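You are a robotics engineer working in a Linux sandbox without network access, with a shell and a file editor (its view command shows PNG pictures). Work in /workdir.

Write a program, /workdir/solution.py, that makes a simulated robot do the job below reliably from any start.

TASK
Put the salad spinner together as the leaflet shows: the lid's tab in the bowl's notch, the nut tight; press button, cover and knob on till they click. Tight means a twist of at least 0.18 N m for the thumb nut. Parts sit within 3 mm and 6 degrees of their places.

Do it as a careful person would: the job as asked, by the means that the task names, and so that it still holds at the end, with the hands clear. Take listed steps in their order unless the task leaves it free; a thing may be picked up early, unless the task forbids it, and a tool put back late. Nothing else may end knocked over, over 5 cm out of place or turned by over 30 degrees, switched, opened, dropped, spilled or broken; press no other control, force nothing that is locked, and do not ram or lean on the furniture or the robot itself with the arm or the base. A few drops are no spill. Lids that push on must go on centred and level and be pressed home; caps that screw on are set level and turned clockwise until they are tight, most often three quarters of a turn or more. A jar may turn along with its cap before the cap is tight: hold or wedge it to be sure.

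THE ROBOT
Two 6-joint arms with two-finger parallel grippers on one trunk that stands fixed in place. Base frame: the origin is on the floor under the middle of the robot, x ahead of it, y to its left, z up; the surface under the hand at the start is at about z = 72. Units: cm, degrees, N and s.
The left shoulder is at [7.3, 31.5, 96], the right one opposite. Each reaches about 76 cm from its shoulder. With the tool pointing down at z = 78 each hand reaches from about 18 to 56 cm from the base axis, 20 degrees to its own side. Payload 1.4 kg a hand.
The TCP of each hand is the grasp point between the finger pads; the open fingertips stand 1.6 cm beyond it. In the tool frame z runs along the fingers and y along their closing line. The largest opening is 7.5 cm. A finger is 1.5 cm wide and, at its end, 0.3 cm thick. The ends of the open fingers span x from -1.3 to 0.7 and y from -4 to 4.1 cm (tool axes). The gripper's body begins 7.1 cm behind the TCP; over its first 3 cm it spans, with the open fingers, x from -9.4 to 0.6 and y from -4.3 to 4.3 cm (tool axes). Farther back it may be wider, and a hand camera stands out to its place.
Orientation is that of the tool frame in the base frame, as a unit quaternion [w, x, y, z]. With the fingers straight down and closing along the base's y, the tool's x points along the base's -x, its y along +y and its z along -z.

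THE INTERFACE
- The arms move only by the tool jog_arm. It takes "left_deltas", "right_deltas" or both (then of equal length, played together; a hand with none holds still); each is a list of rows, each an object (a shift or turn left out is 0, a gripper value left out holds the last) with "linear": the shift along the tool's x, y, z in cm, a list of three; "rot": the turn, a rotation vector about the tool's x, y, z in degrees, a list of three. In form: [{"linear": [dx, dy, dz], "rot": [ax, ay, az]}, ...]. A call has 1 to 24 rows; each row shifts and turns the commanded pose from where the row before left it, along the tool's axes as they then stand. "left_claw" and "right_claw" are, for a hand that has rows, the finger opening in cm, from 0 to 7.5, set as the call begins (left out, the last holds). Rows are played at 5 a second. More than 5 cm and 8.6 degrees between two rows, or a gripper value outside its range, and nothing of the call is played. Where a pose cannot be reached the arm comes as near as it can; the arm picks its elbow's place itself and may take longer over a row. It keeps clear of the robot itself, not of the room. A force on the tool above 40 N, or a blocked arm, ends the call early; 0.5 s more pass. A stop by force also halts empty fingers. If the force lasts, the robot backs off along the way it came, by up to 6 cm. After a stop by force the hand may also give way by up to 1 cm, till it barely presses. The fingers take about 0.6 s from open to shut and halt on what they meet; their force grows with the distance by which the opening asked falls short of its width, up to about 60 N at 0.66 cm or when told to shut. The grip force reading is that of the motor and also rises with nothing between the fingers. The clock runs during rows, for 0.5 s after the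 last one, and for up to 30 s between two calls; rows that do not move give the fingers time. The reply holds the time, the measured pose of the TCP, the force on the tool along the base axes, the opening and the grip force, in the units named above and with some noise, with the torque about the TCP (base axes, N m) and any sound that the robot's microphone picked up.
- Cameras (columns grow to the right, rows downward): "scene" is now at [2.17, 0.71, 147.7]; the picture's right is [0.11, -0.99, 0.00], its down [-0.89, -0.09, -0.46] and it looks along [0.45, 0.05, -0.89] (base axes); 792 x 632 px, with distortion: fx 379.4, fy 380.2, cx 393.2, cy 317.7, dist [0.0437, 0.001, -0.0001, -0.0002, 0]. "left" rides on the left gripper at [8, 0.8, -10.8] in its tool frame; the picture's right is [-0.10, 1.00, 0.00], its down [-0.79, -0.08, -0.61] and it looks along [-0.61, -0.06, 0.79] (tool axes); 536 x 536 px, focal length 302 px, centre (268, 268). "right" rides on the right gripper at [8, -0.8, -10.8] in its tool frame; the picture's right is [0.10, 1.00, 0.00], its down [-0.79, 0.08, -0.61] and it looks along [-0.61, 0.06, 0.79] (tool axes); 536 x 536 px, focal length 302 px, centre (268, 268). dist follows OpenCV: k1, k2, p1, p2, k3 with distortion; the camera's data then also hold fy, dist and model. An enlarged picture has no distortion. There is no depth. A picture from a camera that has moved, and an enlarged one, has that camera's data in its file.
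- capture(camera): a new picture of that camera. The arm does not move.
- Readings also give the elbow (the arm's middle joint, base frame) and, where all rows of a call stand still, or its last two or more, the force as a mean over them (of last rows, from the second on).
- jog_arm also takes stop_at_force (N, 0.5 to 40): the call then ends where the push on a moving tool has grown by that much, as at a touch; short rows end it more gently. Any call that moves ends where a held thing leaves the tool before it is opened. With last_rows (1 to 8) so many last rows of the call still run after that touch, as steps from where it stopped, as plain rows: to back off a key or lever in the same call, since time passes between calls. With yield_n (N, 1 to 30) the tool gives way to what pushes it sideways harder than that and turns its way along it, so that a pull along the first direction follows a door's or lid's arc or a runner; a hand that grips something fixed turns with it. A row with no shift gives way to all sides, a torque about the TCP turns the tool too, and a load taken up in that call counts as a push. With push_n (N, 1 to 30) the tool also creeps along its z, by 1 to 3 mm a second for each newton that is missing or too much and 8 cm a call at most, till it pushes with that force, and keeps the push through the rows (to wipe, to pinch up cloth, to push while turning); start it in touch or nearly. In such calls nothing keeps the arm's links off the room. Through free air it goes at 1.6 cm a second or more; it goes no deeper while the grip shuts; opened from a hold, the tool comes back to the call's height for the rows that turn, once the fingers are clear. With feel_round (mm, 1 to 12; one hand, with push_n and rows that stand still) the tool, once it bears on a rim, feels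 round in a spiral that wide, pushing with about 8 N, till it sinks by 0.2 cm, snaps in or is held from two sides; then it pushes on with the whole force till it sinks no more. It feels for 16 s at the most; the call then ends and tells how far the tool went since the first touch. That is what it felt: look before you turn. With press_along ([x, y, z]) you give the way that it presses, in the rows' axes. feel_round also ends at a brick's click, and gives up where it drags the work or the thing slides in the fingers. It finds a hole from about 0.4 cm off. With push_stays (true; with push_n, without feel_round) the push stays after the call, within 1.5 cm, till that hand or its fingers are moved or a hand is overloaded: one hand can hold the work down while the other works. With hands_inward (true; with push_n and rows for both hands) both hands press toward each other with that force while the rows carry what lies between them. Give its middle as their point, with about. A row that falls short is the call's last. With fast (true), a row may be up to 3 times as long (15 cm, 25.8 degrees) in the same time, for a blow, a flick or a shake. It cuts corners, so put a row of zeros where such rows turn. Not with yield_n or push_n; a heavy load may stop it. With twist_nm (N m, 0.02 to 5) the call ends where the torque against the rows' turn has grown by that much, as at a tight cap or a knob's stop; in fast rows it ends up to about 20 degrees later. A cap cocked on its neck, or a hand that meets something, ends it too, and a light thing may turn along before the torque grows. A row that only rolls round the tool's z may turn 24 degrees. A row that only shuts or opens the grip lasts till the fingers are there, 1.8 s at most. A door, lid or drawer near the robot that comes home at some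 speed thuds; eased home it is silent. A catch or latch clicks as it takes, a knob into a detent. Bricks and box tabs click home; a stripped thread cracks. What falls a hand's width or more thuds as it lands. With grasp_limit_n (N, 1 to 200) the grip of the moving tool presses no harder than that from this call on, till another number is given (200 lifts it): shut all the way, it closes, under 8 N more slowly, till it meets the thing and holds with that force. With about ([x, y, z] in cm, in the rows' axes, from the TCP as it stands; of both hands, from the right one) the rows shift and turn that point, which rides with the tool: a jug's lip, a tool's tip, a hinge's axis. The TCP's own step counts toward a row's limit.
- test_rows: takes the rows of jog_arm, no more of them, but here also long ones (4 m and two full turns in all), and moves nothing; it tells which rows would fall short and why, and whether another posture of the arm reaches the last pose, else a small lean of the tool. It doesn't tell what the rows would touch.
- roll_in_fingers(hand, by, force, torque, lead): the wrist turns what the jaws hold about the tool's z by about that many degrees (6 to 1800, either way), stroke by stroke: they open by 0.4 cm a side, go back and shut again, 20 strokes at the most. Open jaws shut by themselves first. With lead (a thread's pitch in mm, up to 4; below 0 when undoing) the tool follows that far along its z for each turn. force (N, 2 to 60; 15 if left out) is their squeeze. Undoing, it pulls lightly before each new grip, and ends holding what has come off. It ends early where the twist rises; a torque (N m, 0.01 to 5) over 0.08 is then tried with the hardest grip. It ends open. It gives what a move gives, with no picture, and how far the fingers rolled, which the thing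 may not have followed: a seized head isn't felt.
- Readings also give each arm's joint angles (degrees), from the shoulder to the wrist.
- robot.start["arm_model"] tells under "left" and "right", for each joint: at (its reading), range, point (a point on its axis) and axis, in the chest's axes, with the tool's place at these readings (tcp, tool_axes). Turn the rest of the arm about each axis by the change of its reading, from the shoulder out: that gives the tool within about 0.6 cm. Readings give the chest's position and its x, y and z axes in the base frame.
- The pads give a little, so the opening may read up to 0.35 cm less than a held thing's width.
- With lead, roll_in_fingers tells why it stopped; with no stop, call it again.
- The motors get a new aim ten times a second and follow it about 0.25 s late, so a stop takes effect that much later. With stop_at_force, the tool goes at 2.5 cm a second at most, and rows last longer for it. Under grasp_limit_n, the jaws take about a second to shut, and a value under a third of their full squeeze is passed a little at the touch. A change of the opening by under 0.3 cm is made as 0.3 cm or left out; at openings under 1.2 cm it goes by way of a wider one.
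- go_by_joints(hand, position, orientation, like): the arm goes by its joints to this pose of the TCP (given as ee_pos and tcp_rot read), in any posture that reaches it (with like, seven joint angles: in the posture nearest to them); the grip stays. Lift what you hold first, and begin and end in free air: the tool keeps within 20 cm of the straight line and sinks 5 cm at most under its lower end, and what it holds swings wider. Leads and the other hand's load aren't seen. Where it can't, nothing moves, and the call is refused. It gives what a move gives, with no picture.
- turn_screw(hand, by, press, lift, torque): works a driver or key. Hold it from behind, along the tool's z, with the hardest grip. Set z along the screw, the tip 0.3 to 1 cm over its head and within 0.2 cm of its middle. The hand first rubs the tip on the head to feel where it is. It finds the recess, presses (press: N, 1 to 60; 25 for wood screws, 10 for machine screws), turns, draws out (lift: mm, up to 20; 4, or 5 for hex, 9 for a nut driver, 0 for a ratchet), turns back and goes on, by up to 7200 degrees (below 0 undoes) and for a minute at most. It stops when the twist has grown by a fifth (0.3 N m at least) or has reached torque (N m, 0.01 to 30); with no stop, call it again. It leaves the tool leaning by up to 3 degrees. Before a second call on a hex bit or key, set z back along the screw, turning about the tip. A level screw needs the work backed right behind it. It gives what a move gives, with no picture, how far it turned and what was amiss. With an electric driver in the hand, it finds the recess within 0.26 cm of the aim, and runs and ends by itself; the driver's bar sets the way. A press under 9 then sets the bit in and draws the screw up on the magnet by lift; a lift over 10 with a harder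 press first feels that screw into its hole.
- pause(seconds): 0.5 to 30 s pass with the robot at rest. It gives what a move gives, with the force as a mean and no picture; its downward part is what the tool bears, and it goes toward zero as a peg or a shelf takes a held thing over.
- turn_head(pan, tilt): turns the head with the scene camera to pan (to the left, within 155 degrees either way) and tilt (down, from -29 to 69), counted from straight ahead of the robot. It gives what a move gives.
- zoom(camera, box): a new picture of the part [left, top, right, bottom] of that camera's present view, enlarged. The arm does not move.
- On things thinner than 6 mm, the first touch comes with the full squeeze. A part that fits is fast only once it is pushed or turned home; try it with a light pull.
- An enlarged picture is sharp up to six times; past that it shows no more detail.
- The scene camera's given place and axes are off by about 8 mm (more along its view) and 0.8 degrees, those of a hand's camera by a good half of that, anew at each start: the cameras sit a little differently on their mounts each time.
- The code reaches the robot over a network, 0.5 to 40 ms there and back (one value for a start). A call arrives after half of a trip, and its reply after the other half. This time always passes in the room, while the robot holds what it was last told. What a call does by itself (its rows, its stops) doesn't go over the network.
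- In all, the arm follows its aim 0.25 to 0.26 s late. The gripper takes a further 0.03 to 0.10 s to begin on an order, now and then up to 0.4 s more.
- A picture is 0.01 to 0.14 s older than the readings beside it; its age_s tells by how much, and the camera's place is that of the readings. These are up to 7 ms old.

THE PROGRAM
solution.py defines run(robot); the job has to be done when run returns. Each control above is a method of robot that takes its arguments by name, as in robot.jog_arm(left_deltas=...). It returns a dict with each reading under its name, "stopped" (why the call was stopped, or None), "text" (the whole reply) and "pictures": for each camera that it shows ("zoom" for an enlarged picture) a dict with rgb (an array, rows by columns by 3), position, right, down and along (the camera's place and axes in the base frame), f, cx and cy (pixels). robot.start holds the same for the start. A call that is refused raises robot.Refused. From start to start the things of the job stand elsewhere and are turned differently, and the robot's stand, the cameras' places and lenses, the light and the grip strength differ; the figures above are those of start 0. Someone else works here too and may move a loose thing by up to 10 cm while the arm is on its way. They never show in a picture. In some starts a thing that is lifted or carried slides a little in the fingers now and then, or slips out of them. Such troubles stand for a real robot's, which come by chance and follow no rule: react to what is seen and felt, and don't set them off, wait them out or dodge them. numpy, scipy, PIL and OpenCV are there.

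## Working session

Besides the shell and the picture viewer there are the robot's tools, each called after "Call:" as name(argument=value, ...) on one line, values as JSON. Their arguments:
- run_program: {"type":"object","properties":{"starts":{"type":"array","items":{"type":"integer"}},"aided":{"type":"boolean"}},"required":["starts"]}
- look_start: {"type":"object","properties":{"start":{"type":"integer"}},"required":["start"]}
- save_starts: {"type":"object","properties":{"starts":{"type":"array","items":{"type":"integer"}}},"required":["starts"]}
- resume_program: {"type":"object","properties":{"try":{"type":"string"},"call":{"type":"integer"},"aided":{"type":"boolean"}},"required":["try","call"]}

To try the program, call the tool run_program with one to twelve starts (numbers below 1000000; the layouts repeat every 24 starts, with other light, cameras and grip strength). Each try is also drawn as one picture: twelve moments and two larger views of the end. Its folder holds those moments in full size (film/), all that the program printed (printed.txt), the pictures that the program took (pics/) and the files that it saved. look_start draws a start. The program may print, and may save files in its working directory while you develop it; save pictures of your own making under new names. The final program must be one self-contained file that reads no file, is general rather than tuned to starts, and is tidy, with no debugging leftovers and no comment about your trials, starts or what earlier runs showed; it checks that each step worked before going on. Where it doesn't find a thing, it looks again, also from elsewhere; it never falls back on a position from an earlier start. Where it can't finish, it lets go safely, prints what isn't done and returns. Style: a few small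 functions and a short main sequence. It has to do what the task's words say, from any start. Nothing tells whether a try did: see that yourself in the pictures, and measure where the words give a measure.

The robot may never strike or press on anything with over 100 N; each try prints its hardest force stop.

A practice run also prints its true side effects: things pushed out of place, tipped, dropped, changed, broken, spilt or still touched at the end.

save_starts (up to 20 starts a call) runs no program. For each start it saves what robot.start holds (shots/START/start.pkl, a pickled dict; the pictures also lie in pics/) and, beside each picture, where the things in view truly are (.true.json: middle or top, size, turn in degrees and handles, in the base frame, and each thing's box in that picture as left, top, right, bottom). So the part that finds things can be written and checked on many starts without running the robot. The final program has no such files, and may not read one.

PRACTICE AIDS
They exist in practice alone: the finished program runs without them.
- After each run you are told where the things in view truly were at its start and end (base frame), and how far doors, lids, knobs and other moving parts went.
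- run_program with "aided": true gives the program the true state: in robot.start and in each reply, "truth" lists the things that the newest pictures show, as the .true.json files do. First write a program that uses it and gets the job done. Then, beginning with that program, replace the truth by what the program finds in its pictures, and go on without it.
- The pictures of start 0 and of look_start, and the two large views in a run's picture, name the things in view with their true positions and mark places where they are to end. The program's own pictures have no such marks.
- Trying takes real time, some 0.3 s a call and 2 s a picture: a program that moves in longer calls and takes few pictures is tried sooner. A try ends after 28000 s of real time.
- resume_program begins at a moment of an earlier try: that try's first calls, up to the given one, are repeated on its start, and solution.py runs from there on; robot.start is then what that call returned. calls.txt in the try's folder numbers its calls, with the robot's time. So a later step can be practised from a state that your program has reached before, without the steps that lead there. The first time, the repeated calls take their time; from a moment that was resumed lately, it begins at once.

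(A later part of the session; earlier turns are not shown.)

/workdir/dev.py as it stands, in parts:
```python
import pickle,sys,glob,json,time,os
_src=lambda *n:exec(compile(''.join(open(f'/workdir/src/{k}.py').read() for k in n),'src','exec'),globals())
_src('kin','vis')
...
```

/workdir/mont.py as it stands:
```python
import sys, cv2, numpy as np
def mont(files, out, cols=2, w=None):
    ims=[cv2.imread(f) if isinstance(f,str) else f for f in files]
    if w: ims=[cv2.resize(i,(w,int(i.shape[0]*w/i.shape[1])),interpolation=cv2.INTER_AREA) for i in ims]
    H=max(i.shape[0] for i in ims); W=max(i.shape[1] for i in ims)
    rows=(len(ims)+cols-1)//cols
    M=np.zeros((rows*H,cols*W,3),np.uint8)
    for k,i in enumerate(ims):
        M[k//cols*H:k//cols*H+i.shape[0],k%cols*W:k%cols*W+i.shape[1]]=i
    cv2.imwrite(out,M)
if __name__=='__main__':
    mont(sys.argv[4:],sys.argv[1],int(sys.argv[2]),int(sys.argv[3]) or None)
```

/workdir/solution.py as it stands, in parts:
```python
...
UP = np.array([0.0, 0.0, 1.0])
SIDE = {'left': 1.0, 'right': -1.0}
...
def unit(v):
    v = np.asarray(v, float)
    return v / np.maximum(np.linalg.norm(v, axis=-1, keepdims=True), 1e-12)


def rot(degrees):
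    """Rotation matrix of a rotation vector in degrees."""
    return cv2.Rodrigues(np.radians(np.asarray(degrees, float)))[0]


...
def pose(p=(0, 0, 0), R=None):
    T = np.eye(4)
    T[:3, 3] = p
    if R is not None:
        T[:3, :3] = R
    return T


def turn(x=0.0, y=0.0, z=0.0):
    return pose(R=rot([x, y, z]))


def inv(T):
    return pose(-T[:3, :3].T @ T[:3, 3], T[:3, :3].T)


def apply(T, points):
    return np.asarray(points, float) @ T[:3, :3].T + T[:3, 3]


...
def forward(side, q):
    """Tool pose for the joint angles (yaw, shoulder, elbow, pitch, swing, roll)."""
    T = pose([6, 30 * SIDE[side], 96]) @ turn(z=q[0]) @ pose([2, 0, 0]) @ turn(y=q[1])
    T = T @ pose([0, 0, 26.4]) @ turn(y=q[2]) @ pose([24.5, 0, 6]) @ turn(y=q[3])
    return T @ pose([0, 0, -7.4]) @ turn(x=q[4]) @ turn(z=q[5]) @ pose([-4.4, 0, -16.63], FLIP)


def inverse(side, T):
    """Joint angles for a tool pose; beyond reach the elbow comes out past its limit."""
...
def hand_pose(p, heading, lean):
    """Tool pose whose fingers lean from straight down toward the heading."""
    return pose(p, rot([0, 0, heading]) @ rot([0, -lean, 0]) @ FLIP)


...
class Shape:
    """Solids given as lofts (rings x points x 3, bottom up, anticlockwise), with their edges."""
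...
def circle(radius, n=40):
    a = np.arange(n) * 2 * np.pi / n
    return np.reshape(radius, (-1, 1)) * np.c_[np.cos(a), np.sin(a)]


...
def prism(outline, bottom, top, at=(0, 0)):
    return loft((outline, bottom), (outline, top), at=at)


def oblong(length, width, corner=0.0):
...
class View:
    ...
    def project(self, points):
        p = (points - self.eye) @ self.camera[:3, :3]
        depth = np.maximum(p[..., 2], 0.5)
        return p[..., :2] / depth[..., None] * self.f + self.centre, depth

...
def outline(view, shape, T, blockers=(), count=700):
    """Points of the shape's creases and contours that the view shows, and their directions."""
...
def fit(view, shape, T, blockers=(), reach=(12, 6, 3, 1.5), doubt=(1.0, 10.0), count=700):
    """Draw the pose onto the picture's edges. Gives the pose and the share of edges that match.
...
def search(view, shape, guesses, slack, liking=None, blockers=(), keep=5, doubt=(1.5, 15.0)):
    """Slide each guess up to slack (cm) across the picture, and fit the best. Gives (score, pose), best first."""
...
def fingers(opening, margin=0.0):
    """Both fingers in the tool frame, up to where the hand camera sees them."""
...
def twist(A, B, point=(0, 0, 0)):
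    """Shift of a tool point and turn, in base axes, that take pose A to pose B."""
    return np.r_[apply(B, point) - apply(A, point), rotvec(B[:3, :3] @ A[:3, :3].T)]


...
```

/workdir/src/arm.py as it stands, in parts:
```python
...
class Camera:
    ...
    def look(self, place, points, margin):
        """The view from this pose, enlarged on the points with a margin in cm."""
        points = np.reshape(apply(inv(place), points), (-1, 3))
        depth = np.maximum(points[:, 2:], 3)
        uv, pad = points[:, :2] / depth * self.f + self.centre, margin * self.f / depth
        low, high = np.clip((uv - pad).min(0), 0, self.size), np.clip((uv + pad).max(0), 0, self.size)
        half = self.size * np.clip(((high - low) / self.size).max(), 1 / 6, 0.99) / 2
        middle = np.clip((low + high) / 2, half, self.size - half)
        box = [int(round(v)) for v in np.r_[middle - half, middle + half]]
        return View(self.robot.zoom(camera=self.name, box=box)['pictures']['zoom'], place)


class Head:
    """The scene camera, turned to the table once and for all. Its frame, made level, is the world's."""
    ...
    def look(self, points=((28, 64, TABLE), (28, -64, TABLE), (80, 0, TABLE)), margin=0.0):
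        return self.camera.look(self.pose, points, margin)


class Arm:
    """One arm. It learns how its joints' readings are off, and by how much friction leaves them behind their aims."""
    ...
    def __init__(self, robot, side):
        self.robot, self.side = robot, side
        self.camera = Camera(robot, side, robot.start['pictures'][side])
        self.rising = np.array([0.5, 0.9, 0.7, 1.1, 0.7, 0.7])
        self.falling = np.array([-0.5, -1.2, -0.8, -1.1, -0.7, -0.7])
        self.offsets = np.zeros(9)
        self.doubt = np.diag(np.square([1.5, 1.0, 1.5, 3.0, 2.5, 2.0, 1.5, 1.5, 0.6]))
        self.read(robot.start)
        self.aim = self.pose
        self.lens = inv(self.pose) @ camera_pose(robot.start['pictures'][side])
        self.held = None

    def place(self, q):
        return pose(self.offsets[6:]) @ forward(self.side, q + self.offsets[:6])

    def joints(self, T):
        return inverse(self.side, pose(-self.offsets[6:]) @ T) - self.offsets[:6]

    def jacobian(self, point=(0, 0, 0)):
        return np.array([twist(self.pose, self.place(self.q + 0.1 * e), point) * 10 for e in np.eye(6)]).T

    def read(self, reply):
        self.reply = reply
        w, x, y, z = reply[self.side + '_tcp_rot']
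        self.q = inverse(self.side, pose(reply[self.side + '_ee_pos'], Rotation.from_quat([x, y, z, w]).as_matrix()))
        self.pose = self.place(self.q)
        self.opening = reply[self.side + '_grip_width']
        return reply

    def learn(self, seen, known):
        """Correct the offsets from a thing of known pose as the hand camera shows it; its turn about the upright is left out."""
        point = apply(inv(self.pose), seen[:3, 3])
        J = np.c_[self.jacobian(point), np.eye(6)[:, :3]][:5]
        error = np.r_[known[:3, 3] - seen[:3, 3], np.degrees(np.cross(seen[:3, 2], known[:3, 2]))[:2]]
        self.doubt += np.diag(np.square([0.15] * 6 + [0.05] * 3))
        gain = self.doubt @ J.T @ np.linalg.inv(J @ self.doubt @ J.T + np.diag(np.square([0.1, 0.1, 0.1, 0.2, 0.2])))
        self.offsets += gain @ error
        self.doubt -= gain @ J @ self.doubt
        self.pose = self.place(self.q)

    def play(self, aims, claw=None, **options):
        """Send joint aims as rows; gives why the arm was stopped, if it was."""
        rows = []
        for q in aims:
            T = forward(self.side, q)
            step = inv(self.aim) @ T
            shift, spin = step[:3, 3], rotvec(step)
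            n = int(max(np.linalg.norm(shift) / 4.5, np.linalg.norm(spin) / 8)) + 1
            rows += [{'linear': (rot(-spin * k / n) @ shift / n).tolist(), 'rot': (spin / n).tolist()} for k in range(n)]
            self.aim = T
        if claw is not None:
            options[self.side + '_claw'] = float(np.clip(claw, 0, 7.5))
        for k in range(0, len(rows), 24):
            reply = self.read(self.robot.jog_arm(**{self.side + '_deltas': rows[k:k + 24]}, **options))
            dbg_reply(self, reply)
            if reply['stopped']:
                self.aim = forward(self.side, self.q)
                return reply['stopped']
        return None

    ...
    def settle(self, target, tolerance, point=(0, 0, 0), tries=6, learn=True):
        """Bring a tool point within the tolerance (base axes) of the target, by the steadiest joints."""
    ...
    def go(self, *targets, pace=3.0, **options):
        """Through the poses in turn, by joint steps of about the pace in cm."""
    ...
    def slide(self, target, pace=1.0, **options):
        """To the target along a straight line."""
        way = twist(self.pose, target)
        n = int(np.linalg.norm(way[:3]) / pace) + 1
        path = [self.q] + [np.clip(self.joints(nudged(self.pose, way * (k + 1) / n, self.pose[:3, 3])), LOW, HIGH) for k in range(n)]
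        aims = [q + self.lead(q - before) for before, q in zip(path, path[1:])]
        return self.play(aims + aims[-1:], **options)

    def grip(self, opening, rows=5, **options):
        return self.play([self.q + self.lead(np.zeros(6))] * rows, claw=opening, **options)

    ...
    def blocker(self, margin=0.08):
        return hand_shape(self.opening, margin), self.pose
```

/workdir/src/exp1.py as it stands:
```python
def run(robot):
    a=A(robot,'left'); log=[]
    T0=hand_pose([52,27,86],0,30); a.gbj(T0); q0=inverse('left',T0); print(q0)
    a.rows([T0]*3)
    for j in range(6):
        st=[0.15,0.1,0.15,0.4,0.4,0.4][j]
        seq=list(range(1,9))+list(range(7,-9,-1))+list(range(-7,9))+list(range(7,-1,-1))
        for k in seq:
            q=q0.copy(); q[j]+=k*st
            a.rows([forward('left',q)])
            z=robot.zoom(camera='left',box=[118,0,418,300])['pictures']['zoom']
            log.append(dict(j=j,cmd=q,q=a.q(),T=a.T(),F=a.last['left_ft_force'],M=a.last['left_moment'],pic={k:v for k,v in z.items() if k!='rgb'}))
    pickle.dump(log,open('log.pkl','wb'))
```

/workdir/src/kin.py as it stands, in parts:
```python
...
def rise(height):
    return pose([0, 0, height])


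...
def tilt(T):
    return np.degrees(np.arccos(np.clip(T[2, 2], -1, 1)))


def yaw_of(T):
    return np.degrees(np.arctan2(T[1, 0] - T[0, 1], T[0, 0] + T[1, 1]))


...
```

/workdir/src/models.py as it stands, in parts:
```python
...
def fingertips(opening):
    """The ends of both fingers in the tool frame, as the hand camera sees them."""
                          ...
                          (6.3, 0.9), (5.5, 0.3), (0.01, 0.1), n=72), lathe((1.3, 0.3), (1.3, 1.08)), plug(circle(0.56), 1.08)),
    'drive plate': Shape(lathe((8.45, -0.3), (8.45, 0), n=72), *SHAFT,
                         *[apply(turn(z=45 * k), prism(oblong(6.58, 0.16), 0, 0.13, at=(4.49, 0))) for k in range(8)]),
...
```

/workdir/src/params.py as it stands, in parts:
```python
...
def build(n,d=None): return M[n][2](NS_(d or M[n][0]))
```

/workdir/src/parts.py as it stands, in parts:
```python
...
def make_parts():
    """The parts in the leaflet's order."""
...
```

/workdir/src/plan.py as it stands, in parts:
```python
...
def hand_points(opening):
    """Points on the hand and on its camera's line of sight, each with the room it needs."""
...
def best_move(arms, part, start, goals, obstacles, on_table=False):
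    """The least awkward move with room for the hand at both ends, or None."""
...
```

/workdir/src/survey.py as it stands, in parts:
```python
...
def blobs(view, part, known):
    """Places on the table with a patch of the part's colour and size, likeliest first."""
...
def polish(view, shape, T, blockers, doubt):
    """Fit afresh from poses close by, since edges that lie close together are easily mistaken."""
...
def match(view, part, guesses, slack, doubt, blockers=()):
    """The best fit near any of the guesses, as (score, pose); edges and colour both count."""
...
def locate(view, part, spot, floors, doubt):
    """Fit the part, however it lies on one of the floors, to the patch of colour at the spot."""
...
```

View /workdir/v/a.png

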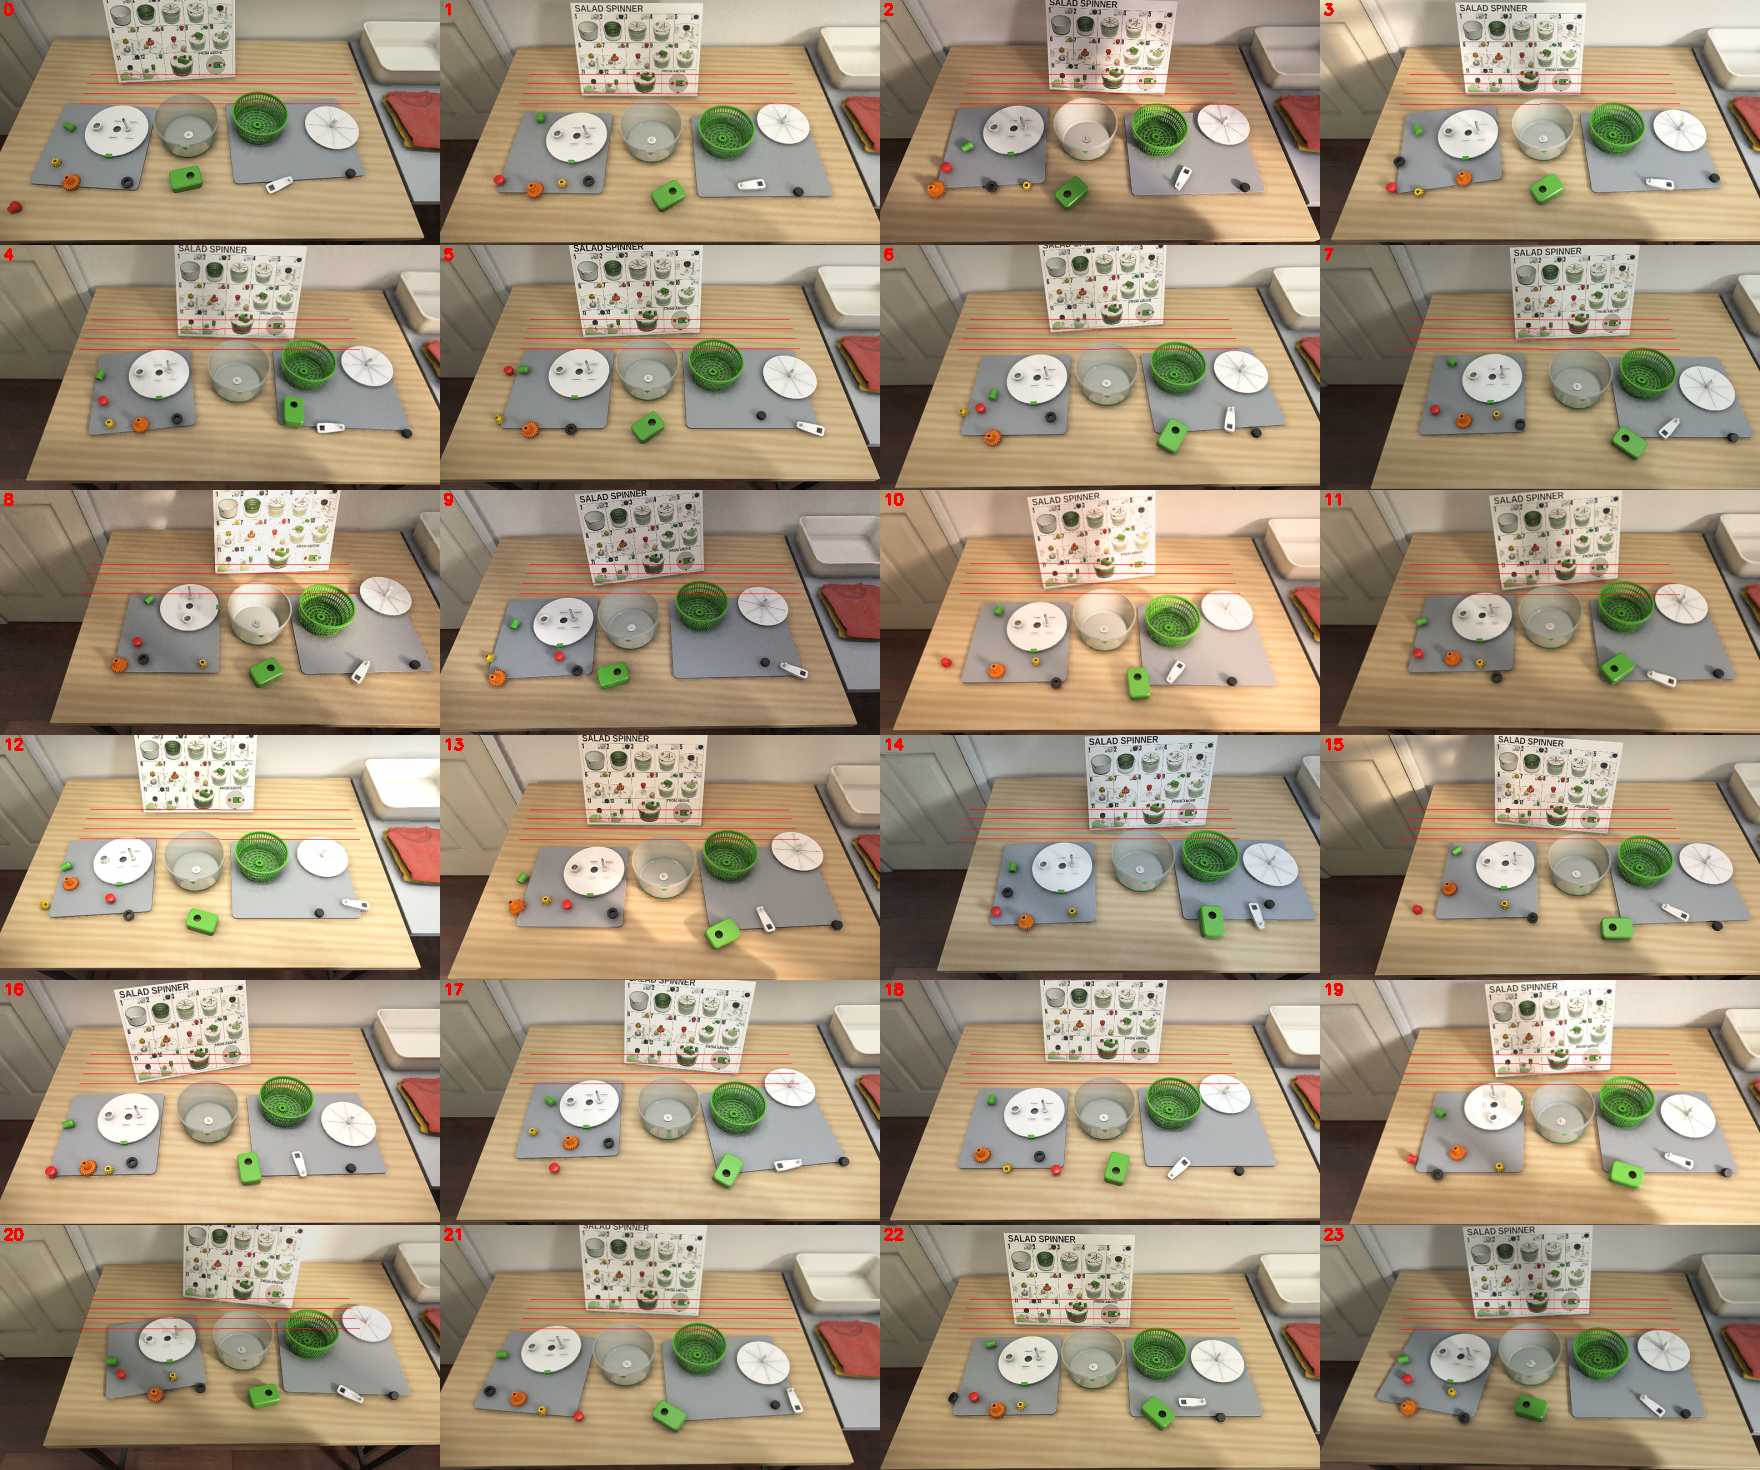

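```bash
cd /workdir && cat > src/debug.py <<'E'
import pickle, time, base64, os, traceback
np.set_printoptions(precision=2, suppress=True, linewidth=220)
DBG = dict(level=LEVEL_VALUE, t=0.0, calls=0, views=[], robot=None, t0=time.time(), stop=STOP_VALUE)


def dbg(*args, level=1):
    if level <= DBG['level']:
        print('%4d %4.0f' % (DBG['calls'], DBG['t']), *[('%.2f' % a if isinstance(a, float) else a) for a in args], flush=True)


def dbg_pose(T):
    return '(%.2f %.2f %.2f t%.1f y%.1f)' % (*T[:3, 3], tilt(T), yaw_of(T))


def dbg_reply(arm, reply):
    known = ('t:', 'left_', 'right_', 'chest', 'head pan', 'truth')
    extra = [l[:300] for l in reply['text'].splitlines() if l.strip() and not l.startswith(known)]
    if extra or reply['stopped']:
        dbg('   REPLY', reply['stopped'], extra, reply[arm.side + '_ft_force'])


def dbg_view(name, view, items, blockers=()):
    small = view.rgb[:, :, ::-1].copy()
    for n, (sh, T) in enumerate(items):
        P, _ = outline(view, sh, T, [x for m, x in enumerate(items) if m != n] + list(blockers), 350)
        for u in view.project(apply(T, P))[0]:
            cv2.circle(small, (int(u[0] * 16), int(u[1] * 16)), 12, [(255, 0, 0), (255, 0, 255), (255, 255, 0), (0, 0, 255)][n % 4], -1, cv2.LINE_AA, 4)
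    text = '%d %s' % (DBG['calls'], name)
    cv2.putText(small, text, (3, 18), 0, 0.6, (0, 0, 0), 3); cv2.putText(small, text, (3, 18), 0, 0.6, (255, 255, 255), 1)
    cv2.imwrite('v%04d_%s.jpg' % (DBG['calls'], name.split(':')[0].replace(' ', '_')), small, [1, 80])
    names = {id(s): n for n, s in SHAPES.items()}
    DBG['views'].append(dict(call=DBG['calls'], name=name, camera=view.camera, f=view.f, centre=view.centre, items=[(names.get(id(s)), T) for s, T in items],
                             blockers=[(names.get(id(s)), T) for s, T in blockers], arms=[(a.pose, a.opening, a.q) for a in DBG['job'].arms]))


def dbg_truth(name=None):
    r = DBG['robot'].last
    for t in r.get('truth', []):
        if name and name in t['name']:
            dbg('   TRUTH', t['name'], t['centre'], t.get('tilt'), t.get('yaw'))


class DbgRobot:
    def __init__(self, robot, start=None):
        self._r, self.start, self.Refused, self.last = robot, start or robot.start, robot.Refused, robot.start

    def __getattr__(self, name):
        f = getattr(self._r, name)

        def call(**kw):
            DBG['calls'] += 1
            r = self.last = f(**kw)
            DBG['t'] = r.get('t', DBG['t'])
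            return r
        return call


def dbg_checkpoint(job, name):
    start = dict(DBG['robot'].start)
    start['pictures'] = {k: {**v, 'rgb': v['rgb'].shape} for k, v in start['pictures'].items()}
    start.pop('truth', None); start.pop('arm_model', None); start['text'] = ''
    simple = lambda o: {k: v for k, v in vars(o).items() if k not in ('robot', 'camera', 'reply') and isinstance(v, (np.ndarray, float, int, bool, str, type(None)))}
    state = dict(start=start, calls=DBG['calls'], head=(job.head.pose, job.head.camera.f, job.head.camera.centre, job.head.camera.size), arms=[simple(a) for a in job.arms],
                 parts={n: dict(pose=p.pose, placed=p.placed) for n, p in job.parts.items()}, name=name)
    pickle.dump(state, open('ck_%s.pkl' % name.replace(' ', '_'), 'wb'))
    dbg('== checkpoint', name, 'real %.0f' % (time.time() - DBG['t0']))
    if name == DBG['stop']:
        raise KeyboardInterrupt


def dbg_begin(job):
    DBG['job'] = job


def dbg_main(run_job):
    def run(robot):
        try:
            if RESUME_VALUE:
                state = pickle.loads(base64.b64decode(RESUME_VALUE))
                start = state['start']
                start['pictures'] = {k: {**v, 'rgb': np.zeros(v['rgb'], np.uint8)} for k, v in start['pictures'].items()}
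                r = DBG['robot'] = DbgRobot(robot, start)
                DBG['calls'] = state['calls']
                job = Job(r)
                job.head = Head.__new__(Head)
                job.head.camera = Camera(r, 'scene', start['pictures']['scene'])
                job.head.pose, job.head.camera.f, job.head.camera.centre, job.head.camera.size = state['head']
                for a, s in zip(job.arms, state['arms']):
                    vars(a).update(s)
                for n, s in state['parts'].items():
                    vars(job.parts[n]).update(s)
                DBG['job'] = job
                (experiment if 'experiment' in globals() else Job.assemble)(job)
            else:
                DBG['robot'] = DbgRobot(robot)
                run_job(DBG['robot'])
        except KeyboardInterrupt:
            print('stopped early')
        except Exception:
            print(traceback.format_exc()[-1500:])
        finally:
            pickle.dump(DBG['views'], open('views.pkl', 'wb'))
            print('real time %.0f s, cpu %.0f s, calls %d' % (time.time() - DBG['t0'], time.process_time(), DBG['calls']))
    return run


run = dbg_main(run)
E
cat > build.py <<'E'
"""python build.py [final] [level=N] [stop=NAME] [resume=RUN/ck_x.pkl] [exp=FILE]"""
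import sys,re,base64,pickle,glob
opt=dict(a.split('=') if '=' in a else (a,1) for a in sys.argv[1:])
text=''.join(open(f'/workdir/src/{k}.py').read() for k in ('kin','vis','models','parts','survey','arm','plan','job'))
if 'final' in opt:
    text=''.join(l for l in text.splitlines(True) if not re.match(r'\s*dbg(_\w+)?\(',l))
    assert 'dbg' not in text
else:
    res=None
    if 'resume' in opt:
        run,name=opt['resume'].split('/'); f=glob.glob(f'/workdir/runs/{run}*/ck_{name}.pkl')[0]; raw=open(f,'rb').read(); res=base64.b64encode(raw).decode()
        print('resume try',f.split('/')[-2],'call',pickle.loads(raw)['calls'])
    if 'exp' in opt: text+='\n\n'+open(f'/workdir/src/{opt["exp"]}.py').read()
    text+='\n\nRESUME_VALUE = %r\n'%res+open('/workdir/src/debug.py').read().replace('LEVEL_VALUE',str(opt.get('level',1))).replace('STOP_VALUE',repr(opt.get('stop')))
compile(text,'solution','exec'); open('/workdir/solution.py','w').write(text)
E
cat > show.py <<'E'
"""python show.py RUN pattern|from-to [cols] [size]: montage of annotated views"""
import sys,glob,cv2,re
from mont import mont
run=glob.glob(f'/workdir/runs/{sys.argv[1]}*')[0]; fs=[]
for pat in sys.argv[2].split(','):
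    m=re.fullmatch(r'(\d+)(?:-(\d+))?',pat)
    fs+=[f for f in sorted(glob.glob(run+'/v*.jpg')) if (int(m[1])<=int(f.split('/')[-1][1:5])<=int(m[2] or m[1]) if m else pat in f.split('/')[-1])]
cols=int(sys.argv[3]) if len(sys.argv)>3 else 4; size=int(sys.argv[4]) if len(sys.argv)>4 else 400
n=cols*(1600//size) if len(sys.argv)<6 else int(sys.argv[5])
if len(fs)>n: fs=[fs[round(i*(len(fs)-1)/(n-1))] for i in range(n)]
ims=[cv2.imread(f) for f in fs]; ims=[cv2.resize(i,None,fx=size/i.shape[1],fy=size/i.shape[1],interpolation=cv2.INTER_AREA) for i in ims]
ims=[cv2.copyMakeBorder(i,0,size-i.shape[0],0,0,0) for i in ims]
mont(ims,'/workdir/v/a.png',cols); print(len(fs))
E
python - <<'E'
s=open('/workdir/src/arm.py').read()
s=s.replace("""        self.offsets = np.zeros(9)
""","""        self.offsets, self.shim = np.zeros(9), np.eye(4)
""")
s=s.replace("return pose(self.offsets[6:]) @ forward(","return self.shim @ pose(self.offsets[6:]) @ forward(")
s=s.replace("inverse(self.side, pose(-self.offsets[6:]) @ T)","inverse(self.side, pose(-self.offsets[6:]) @ inv(self.shim) @ T)")
old=s[s.index("    def learn("):s.index("    def play(")]
new='''    def learn(self, seen, known):
        """Correct the offsets from a thing of known pose as the hand camera shows it; its turn about the upright is left out."""
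        relative = inv(self.pose) @ seen
        self.shim = np.eye(4)
        self.pose = self.place(self.q)
        seen = self.pose @ relative
        J = np.c_[self.jacobian(relative[:3, 3]), np.eye(6)[:, :3]][:5]
        error = np.r_[known[:3, 3] - seen[:3, 3], np.degrees(np.cross(seen[:3, 2], known[:3, 2]))[:2]]
        self.doubt += np.diag(np.square([0.15] * 6 + [0.05] * 3))
        gain = self.doubt @ J.T @ np.linalg.inv(J @ self.doubt @ J.T + np.diag(np.square([0.1, 0.1, 0.1, 0.2, 0.2])))
        self.offsets += gain @ error
        self.doubt -= gain @ J @ self.doubt
        self.pose = self.place(self.q)
        self.pin(self.pose @ relative, known)
        dbg('   learn', self.side, 'error', error, 'offsets', self.offsets)

    def pin(self, seen, known):
        """Shift the arm's idea of its pose so that, hereabouts, what it sees agrees with what is known."""
        R = rot(np.degrees(np.cross(seen[:3, 2], known[:3, 2])))
        self.shim = pose(known[:3, 3], R) @ pose(-seen[:3, 3]) @ self.shim
        self.pose = self.place(self.q)

'''
s=s.replace(old,new)
s=s.replace("        self.reply = reply\n","")
open('/workdir/src/arm.py','w').write(s)
E
cat > src/job.py <<'E'


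# ---------------------------------------------------------------- the job

STAND = Shape(prism(oblong(46, 96), 80, 90, at=(-7.5, 0)))
FOUND = 0.62


class Failure(Exception):
    pass


def twin(part, T, like):
    """Of the poses that look the same as T, the one nearest to another."""
    spin = -yaw_of(inv(like) @ T)
    return T @ turn(z=part.period * round(spin / part.period) if part.period else spin)


def apart(part, A, B):
    """How far two poses of the part differ, in cm and degrees."""
    way = twist(A, twin(part, B, A), part.shape.middle)
    return np.linalg.norm(way[:3]), np.linalg.norm(way[3:])


class Job:
    def __init__(self, robot):
        self.robot, self.head = robot, None
        self.arms = [Arm(robot, side) for side in SIDE]
        self.parts = make_parts()
        self.bowl, self.lid = self.parts['bowl'], self.parts['lid']
        dbg_begin(self)

    def others(self, part):
        return [other for other in self.parts.values() if other is not part and other.pose is not None]

    def blockers(self, part, arm=None):
        """What may hide some of the part."""
        near = [(other.shape, other.pose) for other in self.others(part) if other is not self.bowl and
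                np.linalg.norm(other.pose[:2, 3] - part.pose[:2, 3]) < other.shape.radius + part.shape.radius + 6]
        return near + ([arm.blocker()] if arm else [])

    # ------------------------------------------------------------ getting to know the scene

    def find(self, part, floors=(TABLE + 0.4,), doubt=(0.3, 15)):
        """Look for the part on the whole table."""
        for spot in blobs(self.head.look(), part, self.others(part))[:10]:
            view = self.head.look([spot], part.shape.radius + 4)
            score, T = locate(view, part, spot, floors, doubt)
            dbg('  find', part.name, spot, score, dbg_pose(T))
            dbg_view('find %s: %.2f' % (part.name, score), view, [(part.shape, T)])
            if score > FOUND:
                if not part.big:
                    ray = unit(apply(T, part.shape.middle) - view.eye)
                    T = pose(ray * (floors[0] - apply(T, part.shape.points)[:, 2].min()) / ray[2]) @ T
                part.pose = T
                return
        raise Failure('the %s is nowhere to be seen' % part.name)

    def survey(self):
        for arm in self.arms:
            self.park(arm)
        self.head = Head(self.robot)
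        big = [self.parts[name] for name in ('basket', 'drive plate', 'lid')]
        for part in big:
            self.find(part, (71.5, 73, 74.5), (2, 10))
        eye, up = self.head.pose[:3, 3], unit(np.median([part.pose[:3, 2] for part in big], axis=0))
        level = pose(eye, rot(np.degrees(np.cross(up, UP)))) @ pose(-eye)
        level = rise(BOARD - np.median([(level @ part.pose)[2, 3] for part in big] - np.array([0, 1.02, 1.12]))) @ level
        for thing in big + [self.head]:
            thing.pose = level @ thing.pose
        self.find(self.bowl, (TABLE,), (0.15, 0.3))
        for part in sorted(self.parts.values(), key=lambda part: -part.shape.radius):
            if not part.big:
                self.find(part)

    def calibrate(self, arm):
        """Find the hand camera's place from the fingers that it shows, and the arm's offsets from the bowl."""
        way = self.bowl.pose[:2, 3] - [6, 30 * SIDE[arm.side]]
        heading, best, sightings = np.degrees(np.arctan2(way[1], way[0])), 0, []
        tips = fingertips(7.5)
        for back, height, lean, swing in ((10, 22, 10, 0), (4, 20, 25, 15), (2, 18, 35, -15)):
            self.travel(arm, hand_pose(self.bowl.pose[:3, 3] + np.r_[-back * unit(way), height], heading + swing, lean), claw=7.5)
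            view = arm.look(apply(arm.pose, tips.points), 1.5)
            score, T = search(view, tips, [arm.pose], 1.5, doubt=(0.5, 0.3))[0]
            dbg('  lens', score, twist(np.eye(4), inv(arm.pose) @ T))
            dbg_view('lens: %.2f' % score, view, [(tips, T)])
            if score > best:
                best, arm.lens = score, inv(T) @ arm.pose @ arm.lens
            view = arm.look(apply(self.bowl.pose, self.bowl.shape.points), 5)
            score, T = search(view, self.bowl.shape, [self.bowl.pose], 5, blockers=[arm.blocker()], doubt=(3, 8))[0]
            score, T = polish(view, self.bowl.shape, T, [arm.blocker()], (2, 5))
            dbg('  bowl', score, dbg_pose(T))
            dbg_view('bowl: %.2f' % score, view, [(self.bowl.shape, T)], [arm.blocker()])
            if score > 0.5:
                arm.learn(T, self.bowl.pose)
        self.park(arm)

    # ------------------------------------------------------------ moving about

    def travel(self, arm, target, **options):
        """Up, in front of the leaflet, across and down."""
        points = hand_points(7.5)[:, :3]
        if arm.held is not None:
            points = np.r_[points, apply(arm.held, arm.load.shape.points)]
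        tops = [apply(part.pose, part.shape.points)[:, 2].max() for part in self.others(arm.load)]
        ends = [rise(max(0, max(tops, default=90) + 3 - apply(T, points)[:, 2].min())) @ T for T in (arm.pose, target)]
        drawn = [pose([min(0, 67 - apply(T, points)[:, 0].max()), 0, 0]) @ T for T in ends]
        near = np.linalg.norm((target - arm.pose)[:2, 3]) < 3
        stopped = arm.go(*([] if near else [ends[0], *drawn, ends[1]]), target, **options)
        if stopped:
            raise Failure('the %s arm was stopped on its way' % arm.side)

    def park(self, arm):
        self.travel(arm, arm.place(np.array([50 * SIDE[arm.side], 0, 0, -10, 0, 0])))

    def seat(self, part):
        return self.bowl.pose @ pose(part.seat)

    def plan(self, part):
        obstacles = [(other.shape, other.pose, 0.5 if other.name in ('bowl', 'basket') else None) for other in self.others(part)]
        obstacles.append((STAND, np.eye(4), None))
        spins = range(0, 360, 30 if part.name == 'drive plate' else part.period or 15)
        move = best_move(self.arms, part, part.pose, [self.seat(part) @ turn(z=a) for a in spins], obstacles)
        if not move:
            raise Failure('the %s is out of reach' % part.name)
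        dbg('  plan', part.name, move.arm.side, 'cost', move.cost, 'q', move.arm.joints(part.pose @ move.grip), move.arm.joints(move.goal @ move.grip), 'grip', move.grip[:3, 3])
        return move

    # ------------------------------------------------------------ taking

    def sight(self, arm, part, slack):
        """Refine the pose of a part on the table with the hand camera. Gives whether it is there."""
        view = arm.look(apply(part.pose, part.shape.points), slack + 0.5)
        blockers = self.blockers(part, arm)
        score, T = match(view, part, [part.pose], slack, (slack / 2, 8), blockers)
        dbg('  sight', part.name, score, dbg_pose(T), twist(part.pose, twin(part, T, part.pose)))
        dbg_view('sight %s: %.2f' % (part.name, score), view, [(part.shape, T)], blockers)
        if score > 0.5:
            part.pose = twin(part, T, part.pose)
        return score > 0.5

    def take(self, part, move):
        arm = move.arm
        self.travel(arm, rise(6) @ part.pose @ move.grip, claw=7.5)
        if not self.sight(arm, part, 2.5):
            return False
        arm.go(rise(2.5) @ part.pose @ move.grip, claw=min(move.width + 2.0, 7.5))
        if not self.sight(arm, part, 0.8):
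            return False
        target = part.pose @ move.grip
        arm.settle(rise(2.2) @ target, [0.15, 0.15, 0.4, 2, 2, 2])
        arm.slide(rise(0.3) @ target)
        self.sight(arm, part, 0.4)
        ok = arm.settle(part.pose @ move.grip, [0.1, 0.1, 0.08, 2, 2, 2])
        dbg('  at grip', ok, twist(arm.pose, part.pose @ move.grip))
        arm.grip(0, 7, grasp_limit_n=40)
        dbg('  gripped', arm.opening, 'want', move.width, twist(arm.pose, part.pose @ move.grip))
        arm.held, arm.load = inv(arm.pose) @ part.pose, part
        arm.slide(rise(4) @ arm.pose)
        return self.check_load(arm, 0.8)

    def check_load(self, arm, slack):
        """Measure how the part sits in the fingers. Gives whether it is there."""
        part = arm.load
        guess = arm.pose @ arm.held
        view = arm.look(apply(guess, part.shape.points), slack + 0.3)
        score, T = match(view, part, [guess], slack, (slack / 2, 8), [arm.blocker()])
        part.pose = twin(part, T, guess)
        dbg('  load', part.name, score, 'moved', twist(inv(arm.pose) @ guess, inv(arm.pose) @ part.pose), 'opening', arm.opening)
        dbg_view('load %s: %.2f' % (part.name, score), view, [(part.shape, T)], [arm.blocker()])
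        arm.held = inv(arm.pose) @ part.pose
        return score > 0.5

    # ------------------------------------------------------------ placing

    def watch(self, arm):
        """Measure where the held part is, against what it goes on."""
        part = arm.load
        guess = arm.pose @ arm.held
        if part.big:
            view = self.head.look(apply(guess, part.shape.points), 1.5)
            blockers = [arm.blocker(0.5)]
            score, T = fit(view, part.shape, guess, blockers, (20, 12, 6, 3, 1.8), (0.7, 3))
            T = twin(part, T, guess)
            dbg('  watch', part.name, score, dbg_pose(T), twist(guess, T))
            dbg_view('watch %s: %.2f' % (part.name, score), view, [(part.shape, T)], blockers)
            arm.pin(guess, T)
            arm.held = inv(arm.pose) @ T
        else:
            blockers = self.blockers(self.lid, arm)
            view = arm.look(apply(self.lid.pose, self.lid.shape.points), 0.5)
            score, T = fit(view, self.lid.shape, self.lid.pose, blockers, (12, 6, 3, 1.5), (0.5, 2))
            dbg('  lid', score, twist(self.lid.pose, T))
            dbg_view('lid: %.2f' % score, view, [(self.lid.shape, T)], blockers)
            arm.pin(T, self.lid.pose)
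            guess = part.pose = arm.pose @ arm.held
            view = arm.look(apply(guess, part.shape.points), 1.5)
            score, T = fit(view, part.shape, guess, self.blockers(part, arm), (8, 4, 2), (0.2, 3))
            dbg('  held', score, twist(guess, twin(part, T, guess)))
            dbg_view('held %s: %.2f' % (part.name, score), view, [(part.shape, T)] + self.blockers(part), [arm.blocker()])
            arm.held = inv(arm.pose) @ twin(part, T, guess)
        part.pose = arm.pose @ arm.held

    def align(self, arm, goal, tolerance):
        limits = np.array([tolerance, tolerance, 0.15, 1.5, 1.5, 1.5 if arm.load.period else 10])
        for _ in range(8):
            self.watch(arm)
            error = twist(arm.load.pose, goal)
            dbg('  align', error)
            if np.all(np.abs(error) < limits):
                return True
            arm.settle(goal @ inv(arm.held), 0.7 * limits, arm.held[:3, 3], tries=3)
        return False

    def put(self, part, move):
        arm = move.arm
        self.travel(arm, rise(part.gates[0][0] + 2) @ move.goal @ inv(arm.held))
        self.watch(arm)
        for height, tolerance in part.gates:
            arm.slide(rise(height + 0.3) @ move.goal @ inv(arm.held))
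            self.align(arm, rise(height + 0.3) @ move.goal, tolerance)
        arm.slide(rise(part.drop) @ move.goal @ inv(arm.held), pace=0.4)
        self.watch(arm)
        dbg('  down', twist(part.pose, move.goal))
        arm.grip(move.width + 1.0)
        arm.held = arm.load = None
        part.pose, part.placed = move.goal, True
        arm.slide(rise(5) @ arm.pose)
        self.park(arm)

    def inspect(self, part):
        view = self.head.look(apply(part.pose, part.shape.points), 1.5)
        score, T = match(view, part, [part.pose], 1.0, (0.5, 5), self.blockers(part))
        dbg('  inspect', part.name, score, dbg_pose(T), 'in bowl', (inv(self.bowl.pose) @ T)[:3, 3], twist(part.pose, twin(part, T, part.pose)))
        dbg_view('inspect %s: %.2f' % (part.name, score), view, [(part.shape, T)], self.blockers(part))
        dbg_truth(part.name)
        part.pose = twin(part, T, part.pose)

    def mount(self, part):
        move = self.plan(part)
        if not self.take(part, move):
            raise Failure('the %s could not be taken' % part.name)
        dbg_checkpoint(self, 'held ' + part.name)
        self.put(part, move)
        self.inspect(part)

    def assemble(self):
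        for part in list(self.parts.values())[1:]:
            if not part.placed:
                self.mount(part)
                dbg_checkpoint(self, part.name)


def run(robot):
    job = Job(robot)
    job.survey()
    for arm in job.arms:
        job.calibrate(arm)
    dbg_checkpoint(job, 'survey')
    job.assemble()
E
sed -i 's/        self.held = None/        self.load = self.held = None/' src/arm.py
python build.py stop=survey
```

```text
(no output)
```

Call:
run_program(starts=[1], aided=true)

```text
start 1: the program ran to its end; ended at 53 s after 49 calls; force stops 0; side effects: none; picture: runs/013_start1/film.png
truly, at the start (base frame, cm): spinner basket middle [55.0, -19.8, 76.5], turned -90.0 degrees; drive plate middle [61.4, -40.7, 75.2], turned 12.0 degrees; spinner lid middle [56.0, 27.3, 76.0], turned -91.0 degrees; bearing bush middle [40.0, 21.3, 73.5], turned 5.0 degrees; small gear middle [39.4, 28.9, 73.6], turned 3.0 degrees; large gear middle [37.4, 36.5, 74.6], turned 102.0 degrees; crank arm middle [38.7, -26.1, 74.1], turned 97.0 degrees; brake button middle [40.1, 47.1, 74.0], turned 83.0 degrees; gear cover middle [35.4, -2.0, 73.6], turned -58.0 degrees; thumb nut middle [36.6, -39.2, 73.5], turned 119.0 degrees; left drying board middle [51.8, 32.4, 72.4], turned -91.0 degrees; spinner bowl middle [55.0, 3.0, 76.9], turned -90.0 degrees; right drying board middle [50.6, -29.8, 72.4], turned -90.0 degrees
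truly, at the end (base frame, cm): spinner basket middle [55.0, -19.8, 76.5], turned -90.0 degrees; drive plate middle [61.4, -40.7, 75.2], turned 12.0 degrees; spinner lid middle [56.0, 27.3, 76.0], turned -91.0 degrees; bearing bush middle [40.0, 21.3, 73.5], turned 5.0 degrees; small gear middle [39.4, 28.9, 73.6], turned 3.0 degrees; large gear middle [37.4, 36.5, 74.6], turned 102.0 degrees; crank arm middle [38.7, -26.1, 74.1], turned 97.0 degrees; brake button middle [40.1, 47.1, 74.0], turned 83.0 degrees; gear cover middle [35.4, -2.0, 73.6], turned -58.0 degrees; thumb nut middle [36.6, -39.2, 73.5], turned 119.0 degrees; crank knob middle [63.5, 40.7, 74.0], turned 8.0 degrees
8.82 72.78 t0.2 y2.8)
  29    9   find nut [ 36.3 -39.6  73.2] 0.86 (36.71 -40.06 71.52 t0.7 y0.2)
  30   27    REPLY None ["left joints allow a turn about the tool's z of: [120.0, -120.0]"] [-5.3, 3.6, -1.8]
  31   27   lens 0.86 [ 0.37 -0.15  0.32  0.02  0.03  0.05]
  32   27   bowl 0.75 (54.81 3.14 71.84 t1.3 y-88.7)
  32   27    learn left error [-0.41 -0.19  0.17 -1.3  -0.09] offsets [ 0.19 -0.1  -0.06 -0.55 -1.05  0.18 -0.6   0.55 -0.05]
  33   29    REPLY None ["left joints allow a turn about the tool's z of: [130.0, -100.0]"] [0.8, -0.2, 0.6]
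  34   29   lens 0.85 [ 0.01 -0.    0.01  0.01  0.05  0.01]
  35   29   bowl 0.78 (54.42 3.18 72.04 t0.4 y-91.1)
  35   29    learn left error [-0.03 -0.23 -0.04 -0.42  0.01] offsets [ 0.14 -0.07 -0.05 -0.64 -0.92  1.27 -0.65  0.5  -0.06]
  36   32    REPLY None ["left joints allow a turn about the tool's z of: [100.0, -130.0]"] [4.6, -2.4, 0.5]
  37   32   lens 0.87 [ 0.   -0.   -0.    0.02  0.03  0.03]
  38   32   bowl 0.74 (54.82 3.10 72.22 t0.5 y-86.2)
  38   32    learn left error [-0.42 -0.14 -0.23  0.19  0.39] offsets [-0.09 -0.07  0.45 -0.81 -0.76  1.69 -0.66  0.46  0.03]
  39   37    REPLY None ["left joints allow a turn about the tool's z of: [120.0, -120.0]"] [0.8, 1.2, 1.9]
  40   42    REPLY None ["right joints allow a turn about the tool's z of: [120.0, -120.0]"] [-3.1, -1.4, -0.6]
  41   42   lens 0.79 [ 0.23  0.1  -0.14 -0.03  0.07  0.  ]
  42   42   bowl 0.70 (54.60 2.92 71.79 t1.8 y-92.2)
  42   42    learn right error [-0.21  0.04  0.22 -1.1  -1.39] offsets [ 0.63 -0.09 -0.13 -0.27 -1.64  0.38 -0.75  0.22 -0.01]
  43   45    REPLY None ["right joints allow a turn about the tool's z of: [130.0, -100.0]"] [5.4, 3.3, 0.7]
  44   45   lens 0.79 [ 0.01 -0.    0.    0.01  0.09 -0.01]
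  45   45   bowl 0.61 (54.30 3.29 72.24 t1.7 y-90.4)
  45   45    learn right error [ 0.09 -0.34 -0.24 -1.66  0.23] offsets [ 0.64  0.12 -0.33  0.65 -1.62  2.78 -0.4   0.39 -0.03]
  46   48    REPLY None ["right joints allow a turn about the tool's z of: [100.0, -140.0]"] [6.8, 4.3, 0.9]
  47   48   lens 0.85 [ 0.01 -0.   -0.    0.    0.07 -0.03]
  48   48   bowl 0.75 (54.32 3.35 72.12 t1.0 y-90.3)
  48   48    learn right error [ 0.09 -0.36 -0.11  0.32 -0.43] offsets [ 0.47 -0.24  0.66 -0.21 -1.77  2.56 -0.47  0.26  0.02]
  49   53    REPLY None ["right joints allow a turn about the tool's z of: [120.0, -120.0]"] [1.4, -2.0, 1.6]
  49   53 == checkpoint survey real 62
stopped early
real time 62 s, cpu 19 s, calls 49
```

```bash
cd /workdir && python - <<'E'
s=open('src/debug.py').read()
s=s.replace("for a in args], flush=True)","for a in args], flush=True, file=DBG['log'])")
s=s.replace("stop=STOP_VALUE)","stop=STOP_VALUE, log=open('log.txt', 'w'))")
s=s.replace("not l.startswith(known)]","not l.startswith(known) and 'joints allow' not in l]")
open('src/debug.py','w').write(s)
E
python build.py stop=lid resume=013/survey level=2
```

```text
resume try 013_start1 call 49
```

Call:
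resume_program(try="013_start1", call=49, aided=true)

```text
start 1: the program ran to its end; ended at 61 s after 4 calls; force stops 0; side effects: none; picture: runs/014_start1/film.png
truly, at the start (base frame, cm): spinner basket middle [55.0, -19.8, 76.5], turned -90.0 degrees; drive plate middle [61.4, -40.7, 75.2], turned 12.0 degrees; spinner lid middle [56.0, 27.3, 76.0], turned -91.0 degrees; bearing bush middle [40.0, 21.3, 73.5], turned 5.0 degrees; small gear middle [39.4, 28.9, 73.6], turned 3.0 degrees; large gear middle [37.4, 36.5, 74.6], turned 102.0 degrees; crank arm middle [38.7, -26.1, 74.1], turned 97.0 degrees; brake button middle [40.1, 47.1, 74.0], turned 83.0 degrees; gear cover middle [35.4, -2.0, 73.6], turned -58.0 degrees; thumb nut middle [36.6, -39.2, 73.5], turned 119.0 degrees; left drying board middle [51.8, 32.4, 72.4], turned -91.0 degrees; spinner bowl middle [55.0, 3.0, 76.9], turned -90.0 degrees; right drying board middle [50.6, -29.8, 72.4], turned -90.0 degrees
truly, at the end (base frame, cm): spinner basket middle [48.2, -20.7, 76.5], turned -89.0 degrees; drive plate middle [61.4, -40.7, 75.2], turned 12.0 degrees; spinner lid middle [56.0, 27.3, 76.0], turned -91.0 degrees; bearing bush middle [40.0, 21.3, 73.5], turned 5.0 degrees; small gear middle [39.4, 28.9, 73.6], turned 3.0 degrees; large gear middle [37.4, 36.5, 74.6], turned 102.0 degrees; crank arm middle [38.7, -26.1, 74.1], turned 97.0 degrees; brake button middle [40.1, 47.1, 74.0], turned 83.0 degrees; gear cover middle [35.4, -2.0, 73.6], turned -58.0 degrees; thumb nut middle [36.6, -39.2, 73.5], turned 119.0 degrees; crank knob middle [63.5, 40.7, 74.0], turned 8.0 degrees; right drying board middle [50.6, -29.8, 72.4], turned -90.0 degrees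; spinner bowl middle [55.0, 3.0, 76.9], turned -90.0 degrees
Traceback (most recent call last):
  File "solution.py", line 1216, in run
    (experiment if 'experiment' in globals() else Job.assemble)(job)
    ~~~~~~~~~~~~~~~~~~~~~~~~~~~~~~~~~~~~~~~~~~~~~~~~~~~~~~~~~~~^^^^^
  File "solution.py", line 1110, in assemble
    self.mount(part)
    ~~~~~~~~~~^^^^^^
  File "solution.py", line 1102, in mount
    raise Failure('the %s could not be taken' % part.name)
<run_path>.Failure: the basket could not be taken

real time 24 s, cpu 3 s, calls 53
```

```bash
cd /workdir && cat runs/014_start1/log.txt; python show.py 014 0-999 2 500
```

```text
  49    0   plan basket right cost 0.01 q [  1.97  36.45  11.68 -83.12   0.28  -4.39] [ 24.88  56.94 -26.58 -65.21   4.4    1.32] grip [-0.66 -8.22  7.74]
  51   58   sight basket 0.91 (52.78 -20.15 72.45 t0.5 y-0.6) [-1.77 -0.3  -0.35 -0.3   0.45 -0.  ]
  53   61   sight basket 0.24 (52.72 -19.09 70.89 t2.0 y-0.3) [-0.06  1.06 -1.56 -1.46  0.56  0.01]
2
```

View /workdir/v/a.png

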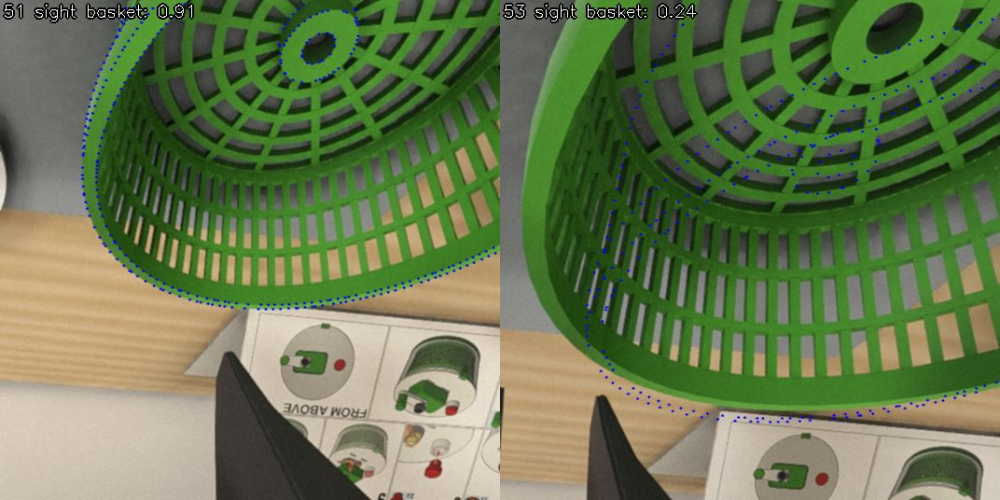

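```bash
cd /workdir && python - <<'E'
s=open('src/job.py').read()
old=s[s.index("    def mount("):s.index("    def assemble(")]
new='''    def refind(self, part):
        """Look for the part where it was last seen, and else everywhere."""
        view = self.head.look([apply(part.pose, part.shape.middle)], part.shape.radius + 4)
        score, T = match(view, part, [part.pose], 2.0, (0.5, 8))
        dbg('  refind', part.name, score, dbg_pose(T))
        if score > 0.7:
            part.pose = grounded(view, part, T)
        else:
            self.find(part)

    def mount(self, part):
        for _ in range(5):
            self.refind(part)
            move = self.plan(part)
            if self.take(part, move):
                dbg_checkpoint(self, 'held ' + part.name)
                self.put(part, move)
                return self.inspect(part)
            move.arm.grip(7.5)
            move.arm.held = move.arm.load = None
            self.park(move.arm)
        raise Failure('the %s could not be taken' % part.name)

'''
s=s.replace(old,new)
old=s[s.index("                if not part.big:\n                    ray"):s.index("        raise Failure('the %s is nowhere")]
s=s.replace(old,"""                part.pose = grounded(view, part, T)
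                return
""")
s=s.replace("class Job:",'''def grounded(view, part, T):
    """A small part's distance is told better by the table under it than by its size."""
    ray = unit(apply(T, part.shape.middle) - view.eye)
    return T if part.big else pose(ray * (TABLE + 0.4 - apply(T, part.shape.points)[:, 2].min()) / ray[2]) @ T


class Job:''')
s=s.replace("def find(self, part, floors=(TABLE + 0.4,), doubt=(0.3, 15)):","def find(self, part, floors=(TABLE + 0.4,), doubt=(0.5, 15)):")
open('src/job.py','w').write(s)
E
python build.py stop=lid resume=013/survey level=2
```

```text
resume try 013_start1 call 49
```

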